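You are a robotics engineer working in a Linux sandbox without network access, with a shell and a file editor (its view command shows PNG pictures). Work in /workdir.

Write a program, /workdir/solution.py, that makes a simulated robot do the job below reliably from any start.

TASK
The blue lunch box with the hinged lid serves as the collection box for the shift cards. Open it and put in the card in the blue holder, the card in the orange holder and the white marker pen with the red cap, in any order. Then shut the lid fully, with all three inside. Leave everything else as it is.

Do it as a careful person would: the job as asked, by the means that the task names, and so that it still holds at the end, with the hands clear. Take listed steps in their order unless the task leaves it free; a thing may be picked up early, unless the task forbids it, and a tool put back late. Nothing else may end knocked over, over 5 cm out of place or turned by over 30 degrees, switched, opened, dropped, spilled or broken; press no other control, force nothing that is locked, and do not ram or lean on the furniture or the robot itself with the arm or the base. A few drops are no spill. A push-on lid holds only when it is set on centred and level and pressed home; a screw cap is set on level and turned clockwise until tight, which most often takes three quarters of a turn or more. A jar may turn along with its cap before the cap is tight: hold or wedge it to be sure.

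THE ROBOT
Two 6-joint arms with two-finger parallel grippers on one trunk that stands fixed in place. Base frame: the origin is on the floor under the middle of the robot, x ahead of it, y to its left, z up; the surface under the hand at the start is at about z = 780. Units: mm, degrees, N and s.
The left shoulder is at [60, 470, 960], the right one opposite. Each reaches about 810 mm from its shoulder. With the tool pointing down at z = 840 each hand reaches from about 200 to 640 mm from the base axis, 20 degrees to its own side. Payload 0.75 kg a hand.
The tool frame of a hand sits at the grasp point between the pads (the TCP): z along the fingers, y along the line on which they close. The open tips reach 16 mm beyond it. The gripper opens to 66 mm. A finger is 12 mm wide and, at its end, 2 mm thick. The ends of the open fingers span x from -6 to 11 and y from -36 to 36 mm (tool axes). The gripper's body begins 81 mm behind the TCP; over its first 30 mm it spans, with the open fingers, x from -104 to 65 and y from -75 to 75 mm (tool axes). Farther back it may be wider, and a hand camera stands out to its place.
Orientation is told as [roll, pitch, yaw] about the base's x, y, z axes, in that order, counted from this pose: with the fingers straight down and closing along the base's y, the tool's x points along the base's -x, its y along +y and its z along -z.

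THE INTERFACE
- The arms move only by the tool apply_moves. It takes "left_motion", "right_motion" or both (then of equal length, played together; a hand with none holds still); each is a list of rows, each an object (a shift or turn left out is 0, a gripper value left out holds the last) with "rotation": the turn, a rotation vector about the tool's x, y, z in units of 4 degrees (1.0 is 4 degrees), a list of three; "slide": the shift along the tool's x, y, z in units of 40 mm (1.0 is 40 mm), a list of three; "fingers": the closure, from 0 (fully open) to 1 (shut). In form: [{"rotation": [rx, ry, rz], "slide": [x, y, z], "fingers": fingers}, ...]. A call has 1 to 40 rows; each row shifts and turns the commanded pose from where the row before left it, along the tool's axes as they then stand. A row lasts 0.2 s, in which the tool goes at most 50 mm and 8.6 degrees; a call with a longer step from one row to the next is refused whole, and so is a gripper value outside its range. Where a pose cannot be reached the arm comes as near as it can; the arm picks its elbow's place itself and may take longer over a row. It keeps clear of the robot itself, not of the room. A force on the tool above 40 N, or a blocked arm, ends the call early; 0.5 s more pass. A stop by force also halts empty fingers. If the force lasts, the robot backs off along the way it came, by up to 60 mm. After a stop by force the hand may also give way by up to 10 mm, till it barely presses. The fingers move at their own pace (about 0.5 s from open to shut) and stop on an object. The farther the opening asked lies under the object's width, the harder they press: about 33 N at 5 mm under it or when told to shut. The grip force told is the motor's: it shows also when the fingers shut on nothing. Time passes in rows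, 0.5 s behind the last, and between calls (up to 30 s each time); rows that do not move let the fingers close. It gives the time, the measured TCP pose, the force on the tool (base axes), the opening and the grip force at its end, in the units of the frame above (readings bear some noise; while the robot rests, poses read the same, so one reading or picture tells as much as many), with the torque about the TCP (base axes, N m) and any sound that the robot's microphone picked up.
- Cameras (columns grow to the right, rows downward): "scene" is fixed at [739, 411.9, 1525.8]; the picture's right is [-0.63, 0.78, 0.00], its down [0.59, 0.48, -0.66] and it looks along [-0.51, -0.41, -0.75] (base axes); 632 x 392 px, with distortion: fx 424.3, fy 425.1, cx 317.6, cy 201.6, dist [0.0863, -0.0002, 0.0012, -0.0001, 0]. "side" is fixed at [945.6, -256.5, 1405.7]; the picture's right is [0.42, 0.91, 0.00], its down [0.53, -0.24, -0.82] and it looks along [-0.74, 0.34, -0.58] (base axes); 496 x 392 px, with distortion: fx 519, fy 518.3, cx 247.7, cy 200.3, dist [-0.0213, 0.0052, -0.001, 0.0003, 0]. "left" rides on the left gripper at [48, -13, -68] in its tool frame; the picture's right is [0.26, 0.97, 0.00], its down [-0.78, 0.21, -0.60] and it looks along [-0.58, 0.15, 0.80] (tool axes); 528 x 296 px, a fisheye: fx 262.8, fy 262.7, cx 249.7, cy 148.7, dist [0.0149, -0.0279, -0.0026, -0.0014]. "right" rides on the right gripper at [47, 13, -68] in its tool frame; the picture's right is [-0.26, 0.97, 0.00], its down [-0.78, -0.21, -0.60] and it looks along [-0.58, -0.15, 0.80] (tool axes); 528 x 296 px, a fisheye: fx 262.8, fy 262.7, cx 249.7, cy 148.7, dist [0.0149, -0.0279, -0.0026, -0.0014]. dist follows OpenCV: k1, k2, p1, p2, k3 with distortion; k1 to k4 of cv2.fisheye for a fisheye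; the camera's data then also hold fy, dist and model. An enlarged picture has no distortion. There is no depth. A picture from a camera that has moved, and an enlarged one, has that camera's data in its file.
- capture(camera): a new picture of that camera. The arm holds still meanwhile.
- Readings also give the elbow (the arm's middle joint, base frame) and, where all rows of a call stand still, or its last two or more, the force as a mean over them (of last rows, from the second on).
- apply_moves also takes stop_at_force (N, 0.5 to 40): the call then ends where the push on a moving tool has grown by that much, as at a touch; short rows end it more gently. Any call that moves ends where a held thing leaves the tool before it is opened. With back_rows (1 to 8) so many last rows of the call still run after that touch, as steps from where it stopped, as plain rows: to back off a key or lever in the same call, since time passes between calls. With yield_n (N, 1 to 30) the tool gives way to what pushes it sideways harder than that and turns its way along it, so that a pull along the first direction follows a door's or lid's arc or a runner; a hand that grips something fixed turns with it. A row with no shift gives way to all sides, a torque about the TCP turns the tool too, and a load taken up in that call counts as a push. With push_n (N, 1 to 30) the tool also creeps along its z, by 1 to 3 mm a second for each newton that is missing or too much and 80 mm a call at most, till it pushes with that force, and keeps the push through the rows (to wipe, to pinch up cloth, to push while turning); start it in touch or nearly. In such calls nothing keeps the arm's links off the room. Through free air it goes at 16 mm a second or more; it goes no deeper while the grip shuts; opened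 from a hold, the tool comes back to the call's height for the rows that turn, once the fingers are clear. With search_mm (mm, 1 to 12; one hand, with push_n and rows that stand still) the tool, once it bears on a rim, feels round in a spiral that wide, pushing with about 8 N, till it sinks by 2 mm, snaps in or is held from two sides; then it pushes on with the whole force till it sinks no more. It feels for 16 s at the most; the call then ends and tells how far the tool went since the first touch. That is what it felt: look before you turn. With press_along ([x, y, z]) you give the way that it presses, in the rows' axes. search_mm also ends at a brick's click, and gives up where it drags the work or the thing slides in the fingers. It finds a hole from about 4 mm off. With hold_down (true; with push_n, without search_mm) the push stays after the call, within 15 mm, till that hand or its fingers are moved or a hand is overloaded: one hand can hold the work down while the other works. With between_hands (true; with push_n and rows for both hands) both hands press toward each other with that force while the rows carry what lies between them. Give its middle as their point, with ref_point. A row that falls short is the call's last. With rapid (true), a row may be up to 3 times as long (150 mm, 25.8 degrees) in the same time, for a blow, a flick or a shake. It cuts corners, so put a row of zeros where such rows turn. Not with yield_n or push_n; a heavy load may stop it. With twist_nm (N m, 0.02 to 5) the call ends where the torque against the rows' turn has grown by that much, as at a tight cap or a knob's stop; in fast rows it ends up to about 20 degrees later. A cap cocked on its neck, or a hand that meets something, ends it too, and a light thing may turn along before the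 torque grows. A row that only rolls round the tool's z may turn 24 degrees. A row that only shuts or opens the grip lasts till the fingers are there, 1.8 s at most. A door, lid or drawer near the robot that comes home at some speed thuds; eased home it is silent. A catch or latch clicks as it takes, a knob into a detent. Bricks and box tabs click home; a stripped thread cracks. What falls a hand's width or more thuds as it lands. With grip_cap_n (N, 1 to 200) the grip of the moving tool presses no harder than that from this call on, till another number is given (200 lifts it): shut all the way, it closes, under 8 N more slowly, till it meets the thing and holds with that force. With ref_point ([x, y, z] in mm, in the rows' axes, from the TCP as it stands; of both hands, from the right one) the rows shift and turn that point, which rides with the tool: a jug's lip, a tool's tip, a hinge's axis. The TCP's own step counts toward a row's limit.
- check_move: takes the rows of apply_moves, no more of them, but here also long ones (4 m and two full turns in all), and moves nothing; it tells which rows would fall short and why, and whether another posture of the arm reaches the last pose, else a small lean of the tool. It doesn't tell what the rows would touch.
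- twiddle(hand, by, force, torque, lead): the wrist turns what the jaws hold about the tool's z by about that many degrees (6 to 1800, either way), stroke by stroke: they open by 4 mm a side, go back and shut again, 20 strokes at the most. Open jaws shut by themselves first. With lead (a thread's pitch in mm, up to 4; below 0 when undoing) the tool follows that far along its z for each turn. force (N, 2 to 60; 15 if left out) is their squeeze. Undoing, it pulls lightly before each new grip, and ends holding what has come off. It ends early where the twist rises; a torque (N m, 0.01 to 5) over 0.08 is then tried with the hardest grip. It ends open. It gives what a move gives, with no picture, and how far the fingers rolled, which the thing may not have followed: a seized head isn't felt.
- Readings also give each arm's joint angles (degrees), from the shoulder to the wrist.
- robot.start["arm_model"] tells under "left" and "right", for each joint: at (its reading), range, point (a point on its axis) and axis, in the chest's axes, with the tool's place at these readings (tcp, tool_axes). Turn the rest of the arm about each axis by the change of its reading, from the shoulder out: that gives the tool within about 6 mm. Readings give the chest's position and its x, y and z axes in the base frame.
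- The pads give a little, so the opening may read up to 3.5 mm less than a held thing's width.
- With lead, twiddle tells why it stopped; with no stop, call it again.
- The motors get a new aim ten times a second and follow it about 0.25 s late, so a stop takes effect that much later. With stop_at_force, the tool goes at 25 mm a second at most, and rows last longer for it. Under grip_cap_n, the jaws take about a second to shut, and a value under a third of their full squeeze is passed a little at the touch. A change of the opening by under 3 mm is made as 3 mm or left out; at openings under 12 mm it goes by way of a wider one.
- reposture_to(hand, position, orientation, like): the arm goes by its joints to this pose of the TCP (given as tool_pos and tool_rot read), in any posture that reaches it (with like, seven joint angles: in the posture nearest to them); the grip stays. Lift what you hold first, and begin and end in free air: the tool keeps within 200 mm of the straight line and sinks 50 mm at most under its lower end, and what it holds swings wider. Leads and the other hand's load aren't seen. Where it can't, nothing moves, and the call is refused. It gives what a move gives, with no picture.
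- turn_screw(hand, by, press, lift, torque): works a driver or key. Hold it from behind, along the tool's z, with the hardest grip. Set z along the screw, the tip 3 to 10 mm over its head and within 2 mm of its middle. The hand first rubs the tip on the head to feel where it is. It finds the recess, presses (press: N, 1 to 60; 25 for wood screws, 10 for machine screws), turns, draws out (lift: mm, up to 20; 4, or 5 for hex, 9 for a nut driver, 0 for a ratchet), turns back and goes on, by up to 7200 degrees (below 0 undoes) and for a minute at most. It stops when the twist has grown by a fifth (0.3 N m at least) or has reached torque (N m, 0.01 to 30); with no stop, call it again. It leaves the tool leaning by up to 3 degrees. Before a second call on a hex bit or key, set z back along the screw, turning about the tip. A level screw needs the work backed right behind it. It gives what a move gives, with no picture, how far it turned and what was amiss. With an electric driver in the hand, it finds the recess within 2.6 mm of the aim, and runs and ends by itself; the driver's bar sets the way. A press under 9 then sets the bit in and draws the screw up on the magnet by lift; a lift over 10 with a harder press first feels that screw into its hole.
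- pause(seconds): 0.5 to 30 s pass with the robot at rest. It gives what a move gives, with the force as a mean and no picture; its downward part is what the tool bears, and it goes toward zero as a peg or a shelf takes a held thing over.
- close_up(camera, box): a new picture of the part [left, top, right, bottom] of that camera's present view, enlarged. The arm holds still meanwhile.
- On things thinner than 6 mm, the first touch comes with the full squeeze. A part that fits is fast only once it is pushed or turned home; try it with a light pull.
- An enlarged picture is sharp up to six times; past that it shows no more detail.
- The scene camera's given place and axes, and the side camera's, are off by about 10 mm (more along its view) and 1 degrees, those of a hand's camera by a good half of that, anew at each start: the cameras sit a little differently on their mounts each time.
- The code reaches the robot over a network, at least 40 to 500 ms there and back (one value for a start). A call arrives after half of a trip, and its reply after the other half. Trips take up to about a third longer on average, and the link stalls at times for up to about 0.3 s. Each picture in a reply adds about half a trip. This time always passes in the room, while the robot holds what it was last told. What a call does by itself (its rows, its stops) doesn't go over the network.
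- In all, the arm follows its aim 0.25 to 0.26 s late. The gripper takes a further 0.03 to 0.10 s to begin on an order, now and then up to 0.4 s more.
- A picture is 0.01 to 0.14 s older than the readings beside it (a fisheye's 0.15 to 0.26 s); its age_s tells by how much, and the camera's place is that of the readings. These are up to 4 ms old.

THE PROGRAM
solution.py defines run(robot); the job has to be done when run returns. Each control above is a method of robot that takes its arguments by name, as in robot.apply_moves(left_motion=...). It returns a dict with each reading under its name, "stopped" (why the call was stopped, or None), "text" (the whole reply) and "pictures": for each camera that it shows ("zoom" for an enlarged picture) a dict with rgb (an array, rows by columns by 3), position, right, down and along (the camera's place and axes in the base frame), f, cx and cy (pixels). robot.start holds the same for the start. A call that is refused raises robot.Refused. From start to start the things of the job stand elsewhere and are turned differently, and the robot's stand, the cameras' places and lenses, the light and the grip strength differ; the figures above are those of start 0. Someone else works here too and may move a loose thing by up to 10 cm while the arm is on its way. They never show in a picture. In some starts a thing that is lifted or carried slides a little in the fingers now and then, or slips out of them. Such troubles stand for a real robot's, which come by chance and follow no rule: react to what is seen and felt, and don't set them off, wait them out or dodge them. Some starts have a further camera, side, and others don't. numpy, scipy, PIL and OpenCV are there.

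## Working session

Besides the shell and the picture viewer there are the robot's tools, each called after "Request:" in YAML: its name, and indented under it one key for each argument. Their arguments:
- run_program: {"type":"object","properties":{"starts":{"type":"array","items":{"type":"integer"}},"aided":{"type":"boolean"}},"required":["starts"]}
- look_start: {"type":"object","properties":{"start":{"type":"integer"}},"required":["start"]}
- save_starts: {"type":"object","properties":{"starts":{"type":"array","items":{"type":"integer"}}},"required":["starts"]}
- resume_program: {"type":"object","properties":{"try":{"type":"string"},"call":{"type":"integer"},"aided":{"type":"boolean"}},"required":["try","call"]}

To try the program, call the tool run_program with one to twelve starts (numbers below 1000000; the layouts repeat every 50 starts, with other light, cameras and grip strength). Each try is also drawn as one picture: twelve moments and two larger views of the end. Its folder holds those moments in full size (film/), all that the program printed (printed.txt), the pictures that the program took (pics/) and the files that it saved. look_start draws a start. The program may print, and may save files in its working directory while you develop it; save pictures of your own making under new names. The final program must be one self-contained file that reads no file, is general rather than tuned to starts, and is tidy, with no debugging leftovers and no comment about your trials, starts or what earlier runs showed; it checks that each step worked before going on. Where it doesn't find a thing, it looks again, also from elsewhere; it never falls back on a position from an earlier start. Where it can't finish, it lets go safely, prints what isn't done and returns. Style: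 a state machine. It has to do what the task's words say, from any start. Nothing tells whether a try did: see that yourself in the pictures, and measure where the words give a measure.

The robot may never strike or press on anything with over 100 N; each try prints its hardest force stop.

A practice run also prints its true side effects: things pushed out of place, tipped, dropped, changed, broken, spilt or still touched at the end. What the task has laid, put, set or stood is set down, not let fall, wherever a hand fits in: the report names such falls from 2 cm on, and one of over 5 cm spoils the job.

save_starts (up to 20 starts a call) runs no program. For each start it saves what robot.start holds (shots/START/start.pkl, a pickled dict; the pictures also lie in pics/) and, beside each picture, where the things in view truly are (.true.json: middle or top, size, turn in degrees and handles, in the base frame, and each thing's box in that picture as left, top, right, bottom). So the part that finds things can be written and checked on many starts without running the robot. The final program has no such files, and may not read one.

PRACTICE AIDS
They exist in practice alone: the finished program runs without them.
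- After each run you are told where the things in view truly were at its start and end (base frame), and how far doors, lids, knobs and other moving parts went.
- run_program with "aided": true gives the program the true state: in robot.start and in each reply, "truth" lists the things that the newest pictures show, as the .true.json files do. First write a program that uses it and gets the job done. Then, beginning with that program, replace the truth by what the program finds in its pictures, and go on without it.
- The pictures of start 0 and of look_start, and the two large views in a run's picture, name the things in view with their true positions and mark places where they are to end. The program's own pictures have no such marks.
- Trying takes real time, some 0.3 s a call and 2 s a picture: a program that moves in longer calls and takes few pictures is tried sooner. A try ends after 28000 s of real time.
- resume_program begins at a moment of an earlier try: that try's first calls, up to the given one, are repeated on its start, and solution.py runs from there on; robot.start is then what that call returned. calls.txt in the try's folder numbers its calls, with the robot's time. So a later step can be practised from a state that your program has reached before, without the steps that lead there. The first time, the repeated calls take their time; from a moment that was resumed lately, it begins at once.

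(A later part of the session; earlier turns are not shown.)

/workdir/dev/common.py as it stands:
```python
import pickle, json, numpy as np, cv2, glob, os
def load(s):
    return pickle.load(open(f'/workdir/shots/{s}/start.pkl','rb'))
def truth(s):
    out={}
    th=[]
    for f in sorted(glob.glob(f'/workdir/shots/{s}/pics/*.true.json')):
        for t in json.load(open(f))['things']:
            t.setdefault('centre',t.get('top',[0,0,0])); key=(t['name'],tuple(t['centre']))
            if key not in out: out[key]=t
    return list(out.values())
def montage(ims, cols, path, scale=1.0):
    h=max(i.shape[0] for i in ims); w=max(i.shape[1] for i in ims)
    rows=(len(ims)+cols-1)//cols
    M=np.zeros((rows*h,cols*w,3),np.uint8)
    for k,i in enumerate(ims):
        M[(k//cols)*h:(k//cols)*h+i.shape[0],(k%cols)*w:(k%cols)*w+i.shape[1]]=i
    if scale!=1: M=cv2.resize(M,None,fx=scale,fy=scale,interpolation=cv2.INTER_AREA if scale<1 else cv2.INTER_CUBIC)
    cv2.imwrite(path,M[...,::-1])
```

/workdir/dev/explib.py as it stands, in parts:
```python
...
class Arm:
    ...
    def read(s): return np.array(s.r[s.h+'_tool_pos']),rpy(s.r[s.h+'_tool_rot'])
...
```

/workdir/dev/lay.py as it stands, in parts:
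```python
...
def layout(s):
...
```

View /workdir/tmp/m3.png

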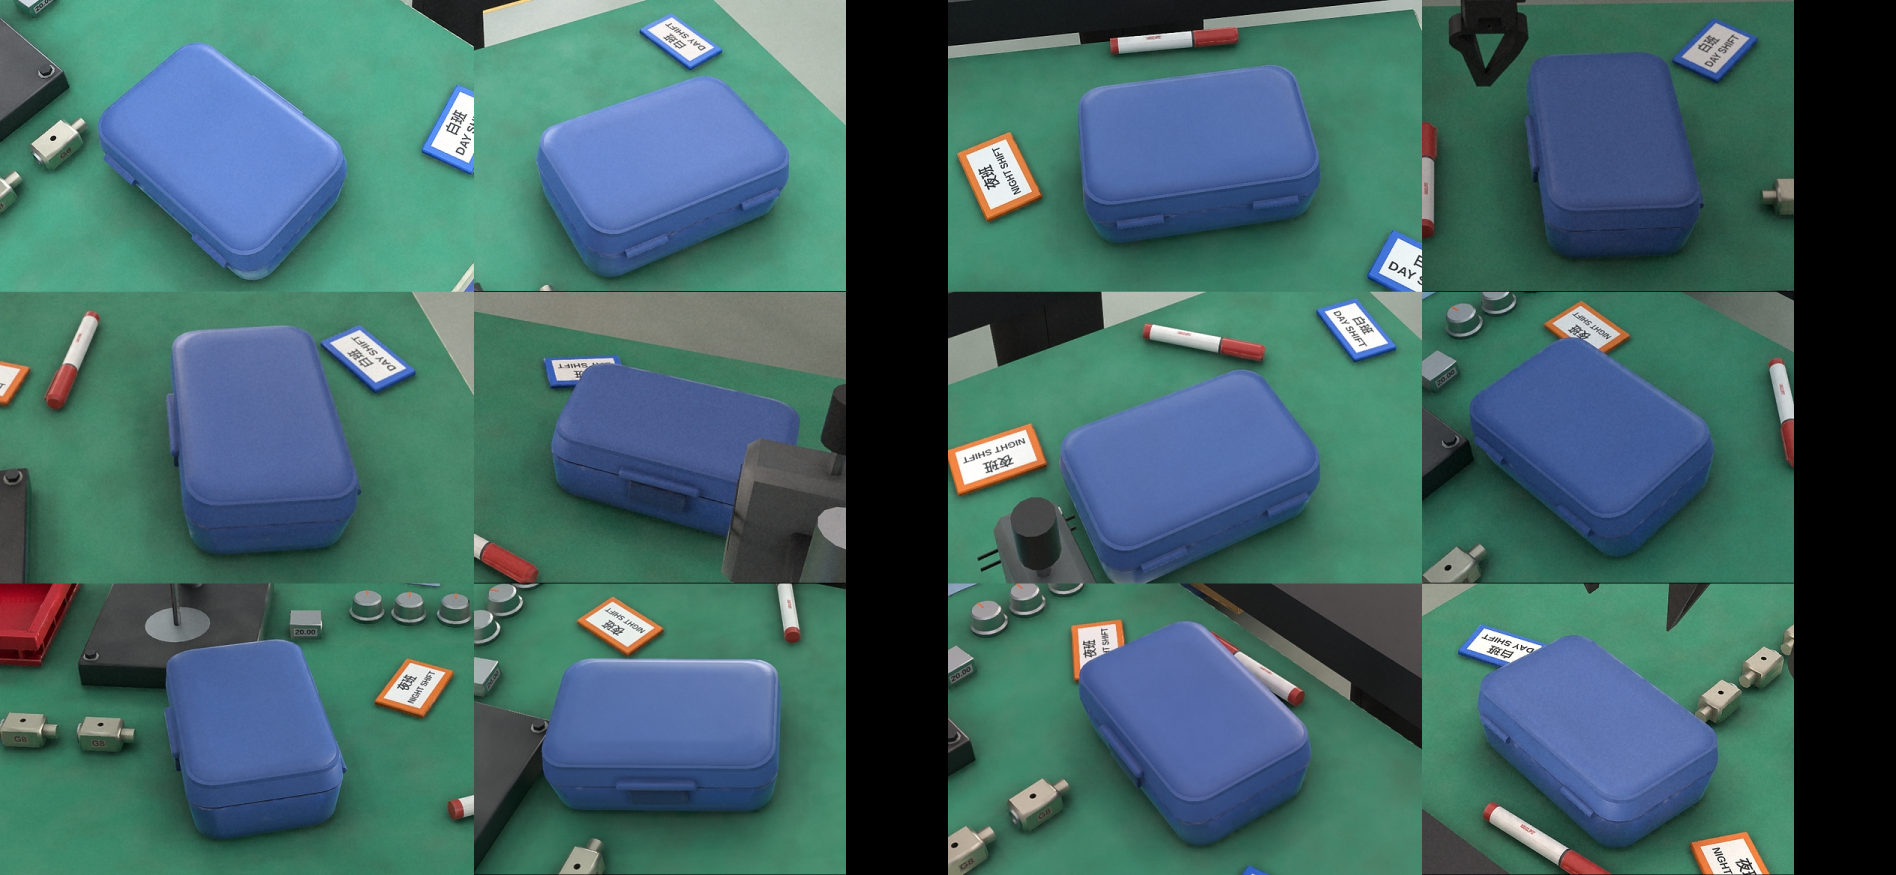

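View /workdir/tmp/m4.png

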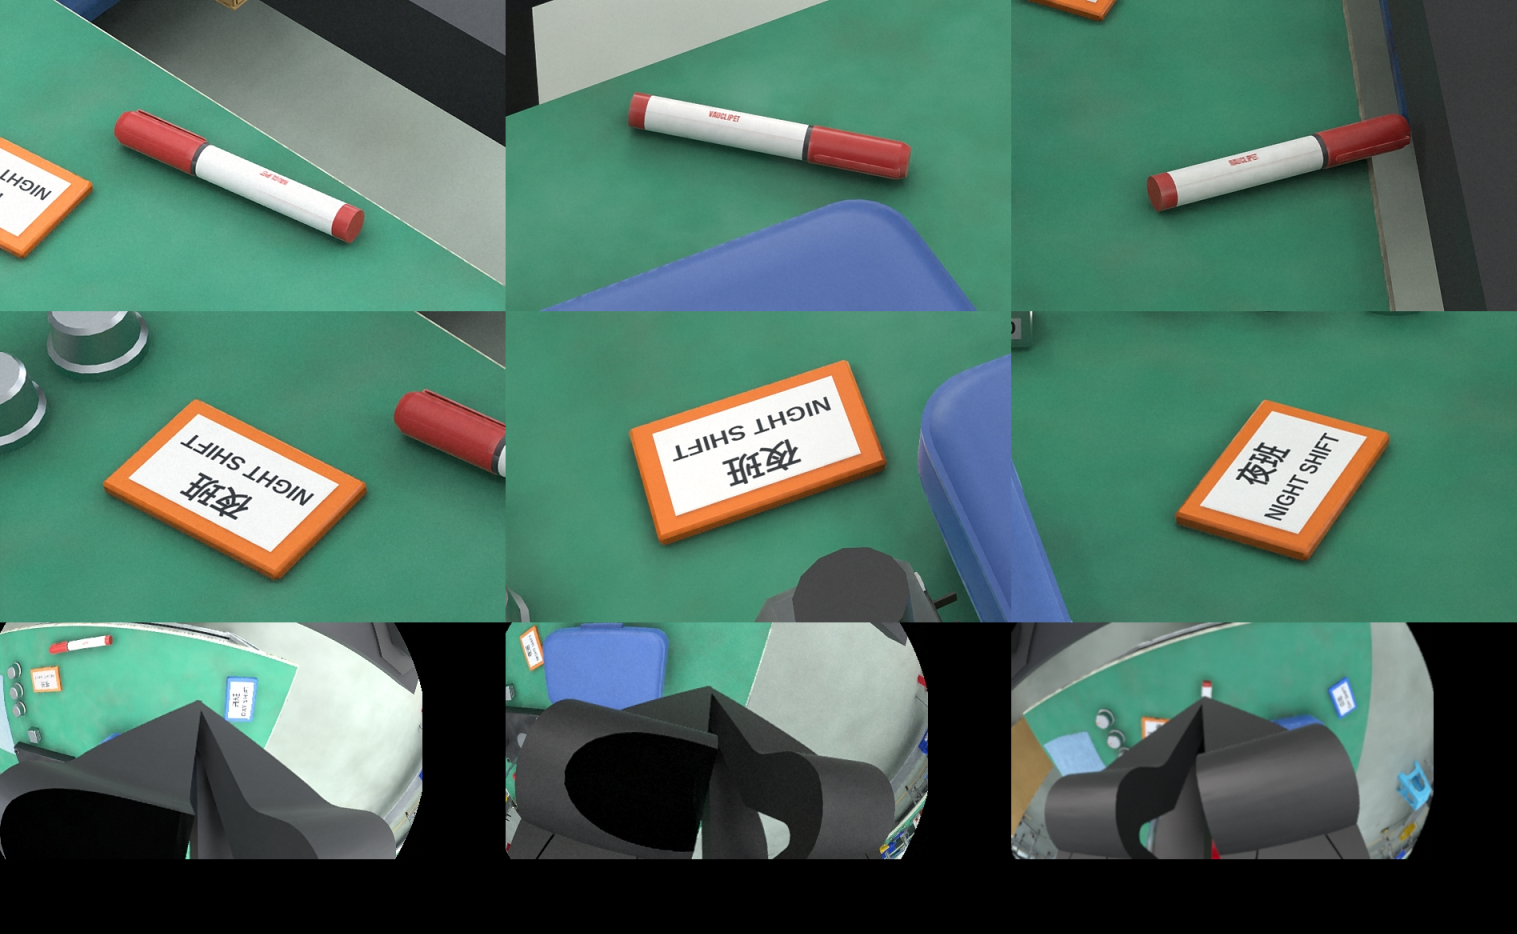

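```bash
cd /workdir; python - <<'E'
import sys; sys.path.insert(0,'dev')
from common import *
from scipy.spatial.transform import Rotation as Rot
R0=np.diag([-1.,1,-1])
ims=[]
for s in range(40):
    S=load(s); o=[]
    for h in('left','right'):
        p=S['pictures'][h]; R=Rot.from_euler('xyz',S[h+'_tool_rot'],degrees=True).as_matrix()@R0
        o.append((np.round(R.T@(np.array(p['position'])-S[h+'_tool_pos']),1).tolist(),np.round(R.T@p['along'],3).tolist(),p['f'],np.round(S[h+'_tool_pos']).tolist(),np.round(S[h+'_tool_rot']).tolist()))
    if s<14 or s==36: print(s,*o)
for s in (0,1,2,4): ims.append(load(s)['pictures']['left']['rgb'])
montage(ims,2,'tmp/m3.png',1.7)
E
```

```text
0 ([49.0, -12.0, -68.6], [-0.577, 0.153, 0.803], 262.8, [263.0, 124.0, 1073.0], [1.0, 0.0, 0.0]) ([46.9, 12.6, -67.6], [-0.576, -0.152, 0.803], 262.8, [281.0, -71.0, 1072.0], [-1.0, 0.0, 0.0])
1 ([46.9, -11.9, -68.6], [-0.578, 0.154, 0.801], 262.8, [313.0, 166.0, 1073.0], [0.0, 0.0, 0.0]) ([47.8, 12.3, -67.5], [-0.577, -0.153, 0.802], 262.8, [267.0, -113.0, 1073.0], [-0.0, 0.0, 0.0])
2 ([46.6, -12.6, -68.4], [-0.577, 0.153, 0.802], 262.8, [278.0, 84.0, 1072.0], [1.0, 0.0, 0.0]) ([47.7, 12.6, -67.9], [-0.576, -0.153, 0.803], 262.8, [271.0, -102.0, 1072.0], [-1.0, 0.0, 0.0])
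3 ([47.6, -13.3, -68.3], [-0.576, 0.153, 0.803], 262.8, [261.0, 126.0, 1073.0], [1.0, 0.0, 0.0]) ([47.0, 12.9, -67.8], [-0.576, -0.152, 0.803], 262.8, [265.0, -118.0, 1112.0], [-1.0, 0.0, 0.0])
4 ([47.1, -13.3, -68.4], [-0.576, 0.151, 0.803], 262.8, [306.0, 178.0, 1126.0], [0.0, 0.0, 0.0]) ([47.6, 13.0, -67.5], [-0.576, -0.153, 0.803], 262.8, [285.0, -52.0, 1072.0], [-1.0, 0.0, 0.0])
5 ([48.5, -11.9, -68.6], [-0.578, 0.153, 0.802], 262.8, [268.0, 112.0, 1072.0], [1.0, 0.0, -0.0]) ([47.4, 12.4, -67.9], [-0.579, -0.152, 0.801], 262.8, [276.0, -92.0, 1072.0], [-1.0, 0.0, 0.0])
6 ([48.4, -13.3, -68.4], [-0.577, 0.152, 0.803], 262.8, [351.0, 227.0, 1073.0], [0.0, 0.0, -0.0]) ([47.1, 12.8, -67.7], [-0.577, -0.155, 0.802], 262.8, [278.0, -83.0, 1071.0], [-1.0, 0.0, 0.0])
7 ([48.2, -11.7, -68.5], [-0.577, 0.153, 0.802], 262.8, [264.0, 121.0, 1072.0], [1.0, 0.0, -0.0]) ([47.3, 12.1, -68.0], [-0.577, -0.153, 0.802], 262.8, [313.0, -166.0, 1073.0], [-1.0, 0.0, 0.0])
8 ([47.9, -13.6, -68.4], [-0.577, 0.153, 0.802], 262.8, [279.0, 81.0, 1072.0], [1.0, 0.0, -0.0]) ([47.2, 13.0, -67.7], [-0.578, -0.152, 0.802], 262.8, [262.0, -124.0, 1117.0], [-1.0, 0.0, 0.0])
9 ([48.3, -13.7, -68.7], [-0.576, 0.153, 0.803], 262.8, [272.0, 102.0, 1072.0], [1.0, 0.0, -0.0]) ([47.2, 12.8, -67.4], [-0.576, -0.153, 0.803], 262.8, [304.0, -183.0, 1123.0], [-0.0, 0.0, -0.0])
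10 ([46.7, -12.4, -68.3], [-0.578, 0.152, 0.802], 262.8, [350.0, 229.0, 1074.0], [0.0, 0.0, -0.0]) ([47.9, 12.9, -67.8], [-0.577, -0.154, 0.802], 262.8, [282.0, -67.0, 1071.0], [-1.0, 0.0, 0.0])
11 ([48.5, -13.5, -68.5], [-0.577, 0.153, 0.802], 262.8, [314.0, 166.0, 1073.0], [0.0, 0.0, -0.0]) ([47.2, 12.7, -67.8], [-0.578, -0.151, 0.802], 262.8, [261.0, -127.0, 1073.0], [-1.0, 0.0, 0.0])
12 ([47.2, -13.6, -68.1], [-0.575, 0.153, 0.803], 262.8, [317.0, 274.0, 1119.0], [0.0, 0.0, -0.0]) ([47.5, 12.8, -67.5], [-0.575, -0.153, 0.804], 262.8, [396.0, -470.0, 1037.0], [-0.0, 0.0, -0.0])
13 ([48.1, -12.4, -68.4], [-0.577, 0.153, 0.802], 262.8, [261.0, 127.0, 1073.0], [1.0, 0.0, -0.0]) ([47.3, 12.6, -67.9], [-0.577, -0.153, 0.803], 262.8, [313.0, -165.0, 1120.0], [-0.0, 0.0, 0.0])
36 ([46.9, -11.5, -68.6], [-0.576, 0.154, 0.803], 262.8, [325.0, 338.0, 1109.0], [0.0, 0.0, 0.0]) ([47.9, 12.2, -67.9], [-0.577, -0.152, 0.803], 262.8, [396.0, -469.0, 1037.0], [0.0, 0.0, 0.0])
```

View /workdir/tmp/m3.png

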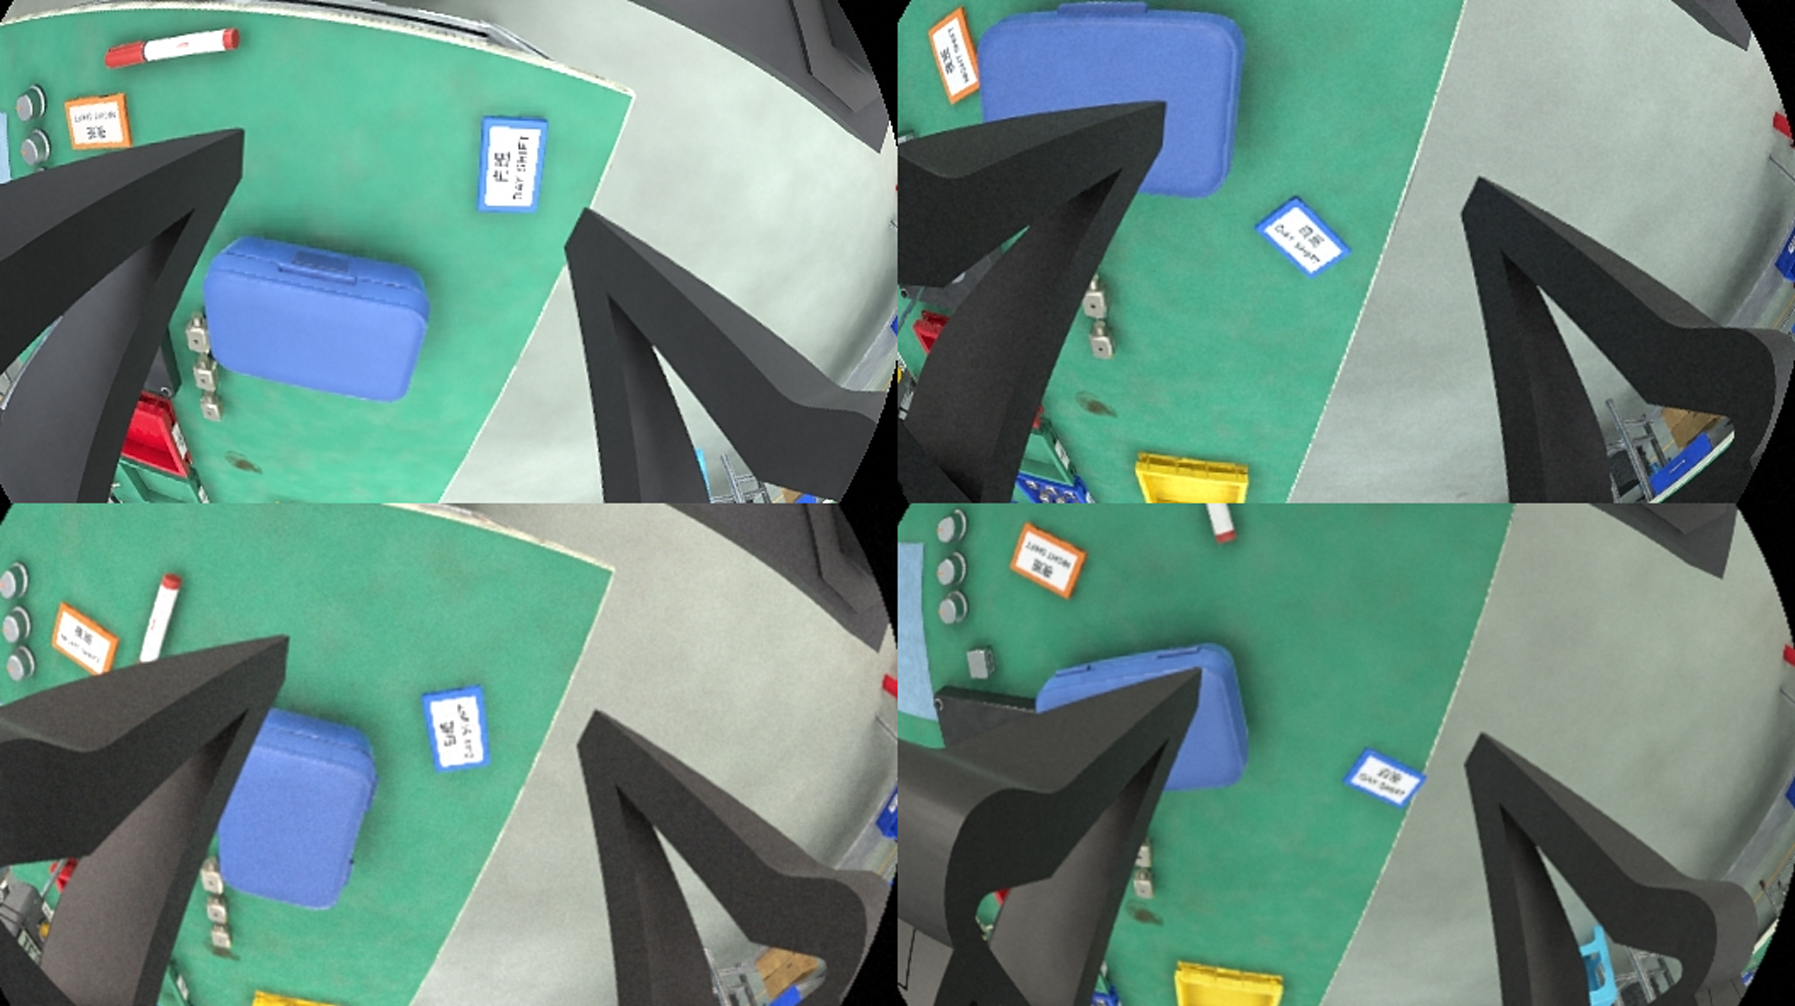

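```bash
mkdir -p /workdir/src; cd /workdir; cat > dev/colstat.py <<'E'
import sys; sys.path.insert(0,'/workdir/dev')
from common import *
rows=[]
for s in range(40):
    S=load(s)
    for c,p in S['pictures'].items():
        im=p['rgb'].astype(np.float32); r,g,b=im[...,0],im[...,1],im[...,2]
        tab=(g-r>0.25*g)&(g-b>0.08*g)&(g>50)
        if tab.sum()<500: continue
        t=np.median(im[tab],0)
        n=im*(np.array([62,155,112])/t); r,g,b=n[...,0],n[...,1],n[...,2]
        box=(b-g>0.25*b)&(b>90)&(r>0.25*b)
        bx=np.median(im[box],0) if box.sum()>500 else np.full(3,np.nan)
        rows.append((s,c,*t,*bx))
for c in('scene','side','left','right'):
    A=np.array([r[2:] for r in rows if r[1]==c]); t=A[:,:3]; b=A[:,3:]
    f=lambda v:np.round(np.nanpercentile(v,[0,10,50,90,100]),2)
    print(c,'tabG',f(t[:,1]),'R/G',f(t[:,0]/t[:,1]),'B/G',f(t[:,2]/t[:,1]),'| box R/G',f(b[:,0]/b[:,1]),'B/G',f(b[:,2]/b[:,1]))
E
python dev/colstat.py; python - <<'E'
import sys; sys.path.insert(0,'/workdir/dev')
from common import *
from lay import layout
ims=[]
for s in range(40):
    L=layout(s); S=load(s)
    for c in('scene',):
        p=S['pictures'][c]; row=[]
        for n in('blue','orange','pen'):
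            d=np.array([*L[n][:2],785])-p['position']; z=d@p['along']; u=(p['cx']+p['f']*(d@p['right'])/z,p['cy']+p['f']*(d@p['down'])/z)
            row.append(cv2.getRectSubPix(p['rgb'],(84,70),u))
        ims.append(np.hstack(row))
montage(ims,5,'/workdir/tmp/m3.png',1.5)
E
```

```text
scene tabG [120.  125.  145.5 164.  189. ] R/G [0.42 0.48 0.51 0.54 0.56] B/G [0.73 0.74 0.79 0.82 0.86] | box R/G [0.64 0.71 0.76 0.8  0.84] B/G [1.4  1.44 1.53 1.61 1.65]
side tabG [111.  129.8 146.5 173.3 191. ] R/G [0.46 0.49 0.51 0.54 0.56] B/G [0.72 0.75 0.79 0.82 0.84] | box R/G [0.66 0.72 0.76 0.8  0.82] B/G [1.39 1.45 1.53 1.6  1.67]
left tabG [109.  150.7 174.5 195.2 225. ] R/G [0.47 0.48 0.5  0.52 0.54] B/G [0.73 0.75 0.79 0.82 0.86] | box R/G [0.69 0.71 0.75 0.77 0.8 ] B/G [1.38 1.45 1.52 1.56 1.64]
right tabG [120.  137.8 165.5 197.1 209. ] R/G [0.47 0.48 0.5  0.54 0.57] B/G [0.69 0.76 0.79 0.83 0.84] | box R/G [0.66 0.69 0.75 0.81 0.84] B/G [1.28 1.45 1.52 1.59 1.63]
```

View /workdir/tmp/m3.png

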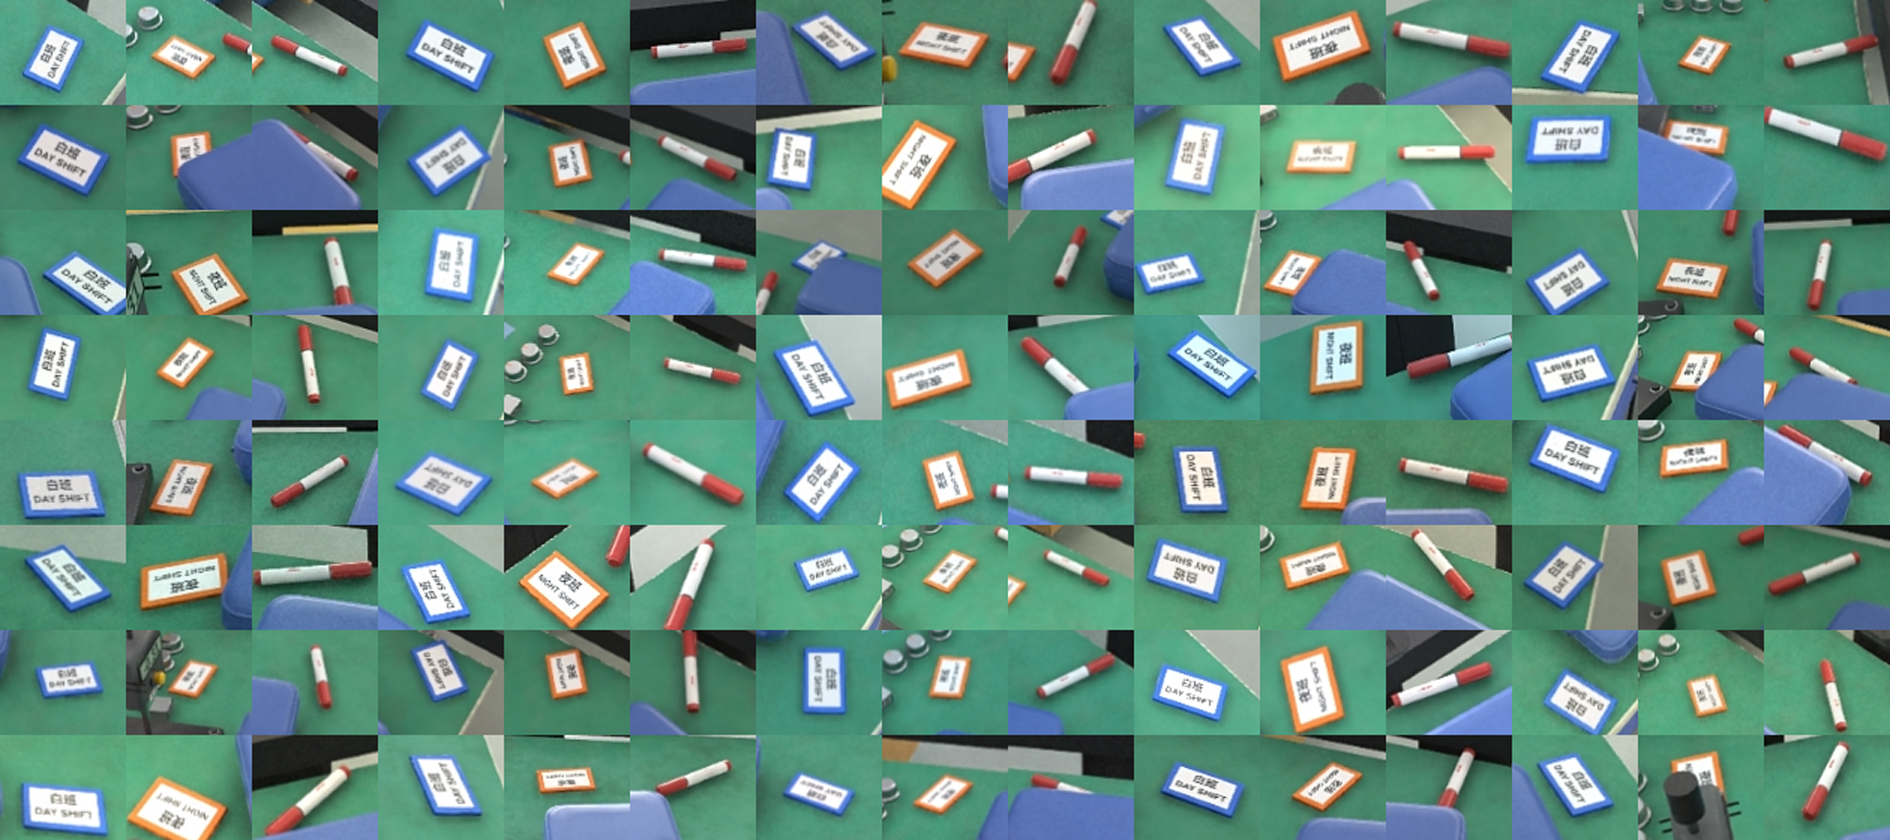

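```bash
cd /workdir; cat > src/p1_geometry.py <<'E'
"""Put both shift cards and the marker pen into the lunch box, then shut it.

The fixed cameras give the layout, a planner picks arm and hand poses that are in reach
and clear of the room, and the hand cameras give the last millimetres before each contact.
Units are mm and degrees; poses are (position, rotation matrix) in the base frame.
"""
import itertools

import cv2
import numpy as np
from scipy.spatial.transform import Rotation

TABLE = 780.0
X, Y, Z = np.eye(3)
HANDS = ('left', 'right')
SIDE = {'left': 1, 'right': -1}
DOWN = np.diag([-1.0, 1.0, -1.0])


# ---------------------------------------------------------------- geometry

def turn(axis, degrees):
    """Rotation matrices about a coordinate axis (0, 1 or 2), for one angle or many."""
    angle = np.radians(np.asarray(degrees, float))
    i, j = (axis + 1) % 3, (axis + 2) % 3
    matrix = np.zeros(angle.shape + (3, 3))
    matrix[..., axis, axis] = 1
    matrix[..., i, i] = matrix[..., j, j] = np.cos(angle)
    matrix[..., j, i] = np.sin(angle)
    matrix[..., i, j] = -np.sin(angle)
    return matrix


def from_rotvec(degrees):
    return Rotation.from_rotvec(degrees, degrees=True).as_matrix()


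def to_rotvec(matrix):
    return Rotation.from_matrix(matrix).as_rotvec(degrees=True)


def wrap(degrees, period=360.0):
    return (degrees + period / 2) % period - period / 2


def norm(vectors):
    return np.linalg.norm(vectors, axis=-1)


def unit(vectors):
    return vectors / norm(vectors)[..., None]


def on_table(place, points):
    """Points of a thing that stands on the table at place = (x, y, yaw), in the base frame."""
    return np.asarray(points, float) @ turn(2, place[2]).T + [place[0], place[1], TABLE]


def in_place(place, points):
    """The reverse of on_table."""
    return (np.asarray(points, float) - [place[0], place[1], TABLE]) @ turn(2, place[2])


def cuboid(xs, ys, zs):
    return np.array(list(itertools.product(xs, ys, zs)), float)


def rounded_ring(half_x, half_y, radius, z):
    angles = np.radians([quarter * 90 + step for quarter in range(4) for step in range(0, 91, 15)])
    corners = np.repeat([[1, 1], [-1, 1], [-1, -1], [1, -1]], 7, axis=0) * [half_x - radius, half_y - radius]
    xy = corners + radius * np.column_stack([np.cos(angles), np.sin(angles)])
    return np.column_stack([xy, np.full(len(xy), z)])


def rod(axis, ends, radius, centre):
    """A cylinder along a coordinate axis; centre holds the two other coordinates."""
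    angles = np.radians(np.arange(0, 360, 22.5))
    disc = np.asarray(centre) + radius * np.column_stack([np.cos(angles), np.sin(angles)])
    return np.vstack([np.insert(disc, axis, end, axis=1) for end in ends])


# ---------------------------------------------------------------- arm kinematics

UPPER_ARM, FOREARM, HAND = np.hypot(300.0, 60.0), 300.0, 199.8
ELBOW_BEND = np.degrees(np.arctan2(60.0, 300.0))
JOINT_LOW = np.array([-170, -100, 20, -170, -100, -170.0])
JOINT_HIGH = np.array([170, 68, 170, 170, 122, 170.0])


def shoulder(hand):
    return np.array([60.0, 470.0 * SIDE[hand], 960.0])


def forward(hand, joints):
    """TCP position, tool axes, elbow and wrist for one set of six joint angles or many."""
    q, side = np.moveaxis(np.asarray(joints, float), -1, 0), SIDE[hand]
    waist = turn(2, -side * q[0])
    elbow = shoulder(hand) + UPPER_ARM * (waist @ turn(1, q[1] + ELBOW_BEND))[..., 2]
    forearm = waist @ turn(1, q[1] + q[2])
    wrist = elbow + FOREARM * forearm[..., 2]
    axes = forearm @ turn(2, -side * q[3]) @ turn(1, q[4]) @ turn(2, -side * q[5])
    return wrist + HAND * axes[..., 2], axes, elbow, wrist


def inverse(hand, position, axes):
    """Joint angles, elbow up, for one pose or many; an arm that falls short comes out straight."""
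    side = SIDE[hand]
    wrist = position - HAND * axes[..., 2] - shoulder(hand)
    x, y, z = np.moveaxis(wrist, -1, 0)
    cosine = (norm(wrist) ** 2 - UPPER_ARM ** 2 - FOREARM ** 2) / (2 * UPPER_ARM * FOREARM)
    bend = np.arccos(np.clip(cosine, -1, 1))
    lean = np.arctan2(np.hypot(x, y), z) - np.arctan2(FOREARM * np.sin(bend), UPPER_ARM + FOREARM * np.cos(bend))
    heading, lean, bend = np.degrees([np.arctan2(y, x), lean, bend])
    rest = np.swapaxes(turn(2, heading) @ turn(1, lean + bend), -1, -2) @ axes
    roll = np.degrees(np.arctan2(rest[..., 1, 2], rest[..., 0, 2]))
    pitch = np.degrees(np.arccos(np.clip(rest[..., 2, 2], -1, 1)))
    spin = np.degrees(np.arctan2(rest[..., 2, 1], -rest[..., 2, 0]))
    return np.stack([-side * heading, lean - ELBOW_BEND, bend + ELBOW_BEND, -side * roll, pitch, -side * spin], -1)
E
cat > src/p2_vision.py <<'E'


# ---------------------------------------------------------------- pictures

TABLE_COLOUR = np.array([78.0, 155.0, 122.0])


def ramp(values, low, high):
    return np.clip((values - low) / (high - low), 0, 1)


def sample(image, pixels):
    """Image values at an array of pixel positions; zero outside the picture."""
    grid = np.nan_to_num(pixels, nan=-9).clip(-9, 9999).astype(np.float32).reshape(-1, pixels.shape[-2], 2)
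    values = cv2.remap(image, grid, None, cv2.INTER_LINEAR, borderMode=cv2.BORDER_CONSTANT)
    return values.reshape(pixels.shape[:-1] + image.shape[2:])


def colour_maps(rgb):
    """How much each pixel looks like each colour, with the bench mat as the white balance."""
    image = cv2.GaussianBlur(rgb.astype(np.float32), (0, 0), 0.6) + 1
    r, g, b = np.moveaxis(image, -1, 0)
    mat = (g - r > 0.25 * g) & (g - b > 0.06 * g) & (g > 60)
    if mat.mean() > 0.02:
        seen = np.median(image[mat], axis=0)
        brightness = np.percentile(g[mat], 70) / seen[1]
        image *= TABLE_COLOUR / seen / brightness
    top, bottom = image.max(-1), image.min(-1)
    hue = (g - b) / np.maximum(r - b, 1)
    warm = ramp((r - np.maximum(g, b)) / r, 0.08, 0.2) * ramp(r, 50, 80)
    maps = {
        'table': ramp((g - r) / (g + 10), 0.16, 0.3) * ramp((g - b) / (g + 10), 0.02, 0.1),
        'blue': ramp((b - g) / (b + 15), 0.12, 0.2) * ramp(b - r, 15, 35),
        'orange': warm * ramp(hue, 0.15, 0.3) * ramp(r, 130, 170),
        'red': warm * ramp(hue, 0.35, 0.2),
        'white': ramp(bottom, 95, 150) * ramp((top - bottom) / top, 0.32, 0.2),
        'dark': ramp(top, 125, 95) * ramp(top - bottom, 38, 24),
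        'bright': top / 100,
        'blueness': (b - g) / 80,
        'paleness': (r + b - 2 * g) / 110,
        'redness': (r - g) / 110,
    }
    return {name: values.astype(np.float32) for name, values in maps.items()}


class View:
    """A picture with its camera's lens and place."""

    def __init__(self, picture):
        self.rgb = picture['rgb']
        self.maps = colour_maps(self.rgb)
        self.position = np.array(picture['position'], float)
        axes = np.column_stack([picture['right'], picture['down'], picture['along']])
        self.axes = Rotation.from_matrix(axes).as_matrix()
        self.focal = np.array([picture['f'], picture.get('fy', picture['f'])])
        self.centre = np.array([picture['cx'], picture['cy']])
        self.fisheye = picture.get('model') == 'fisheye'
        self.distortion = np.pad(np.array(picture.get('dist', []), float), (0, 5))[:5]
        self.seen = np.ones(self.rgb.shape[:2], np.float32)

    def project(self, points):
        x, y, z = np.moveaxis((points - self.position) @ self.axes, -1, 0)
        k = self.distortion
        if self.fisheye:
            radius = np.hypot(x, y) + 1e-9
            angle = np.arctan2(radius, z)
            scale = angle * np.polyval([k[3], k[2], k[1], k[0], 1], angle ** 2) / radius
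            flat, valid = np.stack([x * scale, y * scale], -1), angle < 1.15
        else:
            x, y = x / z, y / z
            square = x * x + y * y
            scale = np.polyval([k[4], k[1], k[0], 1], square)
            flat = np.stack([x * scale + 2 * k[2] * x * y + k[3] * (square + 2 * x * x),
                             y * scale + 2 * k[3] * x * y + k[2] * (square + 2 * y * y)], -1)
            valid = (z > 0) & (square < 1.5)
        return np.where(valid[..., None], flat * self.focal + self.centre, np.nan)

    def flatten(self, points, towards):
        """Distortion-free image coordinates for a camera that faces a given point."""
        along = unit(towards - self.position)
        right = unit(np.cross(self.axes[:, 1], along))
        local = (points - self.position) @ np.column_stack([right, np.cross(along, right), along])
        return (1000 * local[:, :2] / np.maximum(local[:, 2:], 1)).astype(np.float32)

    def cast(self, points, level):
        """Where the rays through these points meet a level plane."""
        rays = points - self.position
        return self.position + rays * (level - self.position[2]) / np.minimum(rays[:, 2:], -20)

    def hide(self, parts, margin=2):
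        """Marks the image of these convex parts as telling nothing about what lies behind them."""
        for part in parts:
            hull = cv2.convexHull(self.flatten(part, part.mean(0)), returnPoints=False).ravel()
            rim = np.linspace(part[hull], part[np.roll(hull, -1)], 8, axis=1).reshape(-1, 3)
            pixels = self.project(rim)
            pixels = pixels[np.isfinite(pixels[:, 0])].round().astype(np.int32)
            if len(pixels) > 2:
                cv2.fillPoly(self.seen, [pixels], 0)
                cv2.polylines(self.seen, [pixels], True, 0, 2 * margin)

    def outline(self, parts, spacing):
        """Points on the outline of a union of convex parts, and the outline's direction there."""
        towards = np.vstack(parts).mean(0)
        flats = [self.flatten(part, towards) for part in parts]
        hulls = [cv2.convexHull(flat, returnPoints=False).ravel() for flat in flats]
        points, directions = [], []
        for index, (part, hull) in enumerate(zip(parts, hulls)):
            starts, steps = part[hull], part[np.roll(hull, -1)] - part[hull]
            lengths = norm(np.roll(flats[index][hull], -1, 0) - flats[index][hull])
            ends = np.cumsum(lengths)
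            marks = np.arange(0, ends[-1], 1000 * spacing / norm(towards - self.position))
            edge = np.searchsorted(ends, marks, side='right')
            rim = starts[edge] + steps[edge] * (1 - (ends[edge] - marks) / lengths[edge])[:, None]
            flat_rim, free = self.flatten(rim, towards), np.ones(len(rim), bool)
            for other in range(len(parts)):
                if other != index:
                    corners = flats[other][hulls[other]]
                    sides, offsets = np.roll(corners, -1, 0) - corners, flat_rim[:, None] - corners
                    free &= (sides[:, 0] * offsets[..., 1] - sides[:, 1] * offsets[..., 0] < 0).any(1)
            points.append(rim[free])
            directions.append(unit(steps[edge])[free])
        return np.vstack(points), np.vstack(directions)

    def edges(self, points, directions, reach, contrast, inside, outside):
        """The nearest edge across the outline at each point: place, outward normal and strength."""
        pixels = self.project(points)
        tangents = unit(self.project(points + 0.2 * directions) - pixels)
        normals = np.column_stack([tangents[:, 1], -tangents[:, 0]])
        offsets = np.arange(-reach - 4, reach + 4.1, 0.5)
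        lines = pixels[:, None] + offsets[:, None] * normals[:, None]
        profile, seen = sample(contrast, lines), sample(self.seen, lines)
        drop = profile[:, 6:-10] - profile[:, 10:-6]
        inner, outer = sample(inside, lines) * seen, sample(outside, lines) * seen
        fitting = np.maximum(inner[:, :-16], inner[:, 4:-12]) * np.maximum(outer[:, 16:], outer[:, 12:-4])
        score = drop * fitting * np.exp(-0.7 * (offsets[8:-8] / reach) ** 2)
        rows, best = np.arange(len(points)), score[:, 1:-1].argmax(1) + 1
        before, peak, after = drop[rows, best - 1], drop[rows, best], drop[rows, best + 1]
        shift = np.clip(0.25 * (after - before) / np.maximum(2 * peak - before - after, 1e-4), -0.7, 0.7)
        found = pixels + (offsets[8:-8][best] + shift)[:, None] * normals
        return np.nan_to_num(found), np.nan_to_num(normals), ramp(peak * fitting[rows, best], 0.06, 0.2)


def least_squares(residuals, start, weights, spread, scale):
    """Robust Gauss-Newton steps on pixel residuals; spread is each unknown's prior deviation from zero."""
    x = np.array(start, float)
    for _ in range(4):
        error = np.nan_to_num(residuals(x), nan=1e3)
        slopes = np.nan_to_num(np.column_stack([(residuals(x + step) - error) / 0.01 for step in 0.01 * np.eye(len(x))]))
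        trust = 0.3 * weights / (1 + (error / scale) ** 2) ** 2 / max(scale, 1)
        normal = slopes.T @ (slopes * trust[:, None]) + np.diag(1 / np.square(spread))
        x -= np.linalg.solve(normal, slopes.T @ (trust * error) + x / np.square(spread))
    return x, np.nan_to_num(residuals(x), nan=1e3), np.sqrt(np.diag(np.linalg.inv(normal)))
E
cat > dev/lib.py <<'E'
import sys,glob; sys.path.insert(0,'/workdir/dev')
from common import *
from lay import layout
for f in sorted(glob.glob('/workdir/src/p*.py')): exec(compile(open(f).read(),f,'exec'),globals())
def draw(view,pts,col=(255,0,255),im=None,k=2):
    if im is None: im=cv2.resize(view.rgb,None,fx=k,fy=k,interpolation=cv2.INTER_CUBIC)
    px=view.project(pts) if pts.shape[-1]==3 else pts
    for u in px:
        if np.isfinite(u).all(): cv2.circle(im,tuple(((u+.5)*k*8-4).astype(int).tolist()),8,col,-1,shift=3)
    return im
def label(im,t):
    im=np.ascontiguousarray(im); cv2.putText(im,str(t),(3,14),0,0.5,(0,0,0),3); cv2.putText(im,str(t),(3,14),0,0.5,(255,255,0),1); return im
def classes(v):
    m=v.maps; o=np.zeros(v.rgb.shape,np.float32)
    for n,c in dict(table=(0,140,0),blue=(0,60,255),orange=(255,150,0),red=(255,0,0),white=(255,255,255),dark=(90,0,90)).items(): o+=m[n][...,None]*c
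    return o.clip(0,255).astype(np.uint8)
E
python - <<'E'
import sys; sys.path.insert(0,'/workdir/dev')
from lib import *
ims=[]
for s,c in [(8,'scene'),(17,'scene'),(14,'scene'),(0,'left'),(8,'right'),(22,'left'),(1,'side'),(34,'side'),(36,'right')]:
    ims.append(label(classes(View(load(s)['pictures'][c])),(s,c)))
montage(ims,3,'/workdir/tmp/m3.png',1)
q=np.random.uniform([-60,-50,30,-100,10,-170],[100,60,150,100,120,170],(5,6)); p,R,_,_=forward('right',q); print(np.abs(inverse('right',p,R)-q).max())
E
```

```text
5.684341886080802e-14
```

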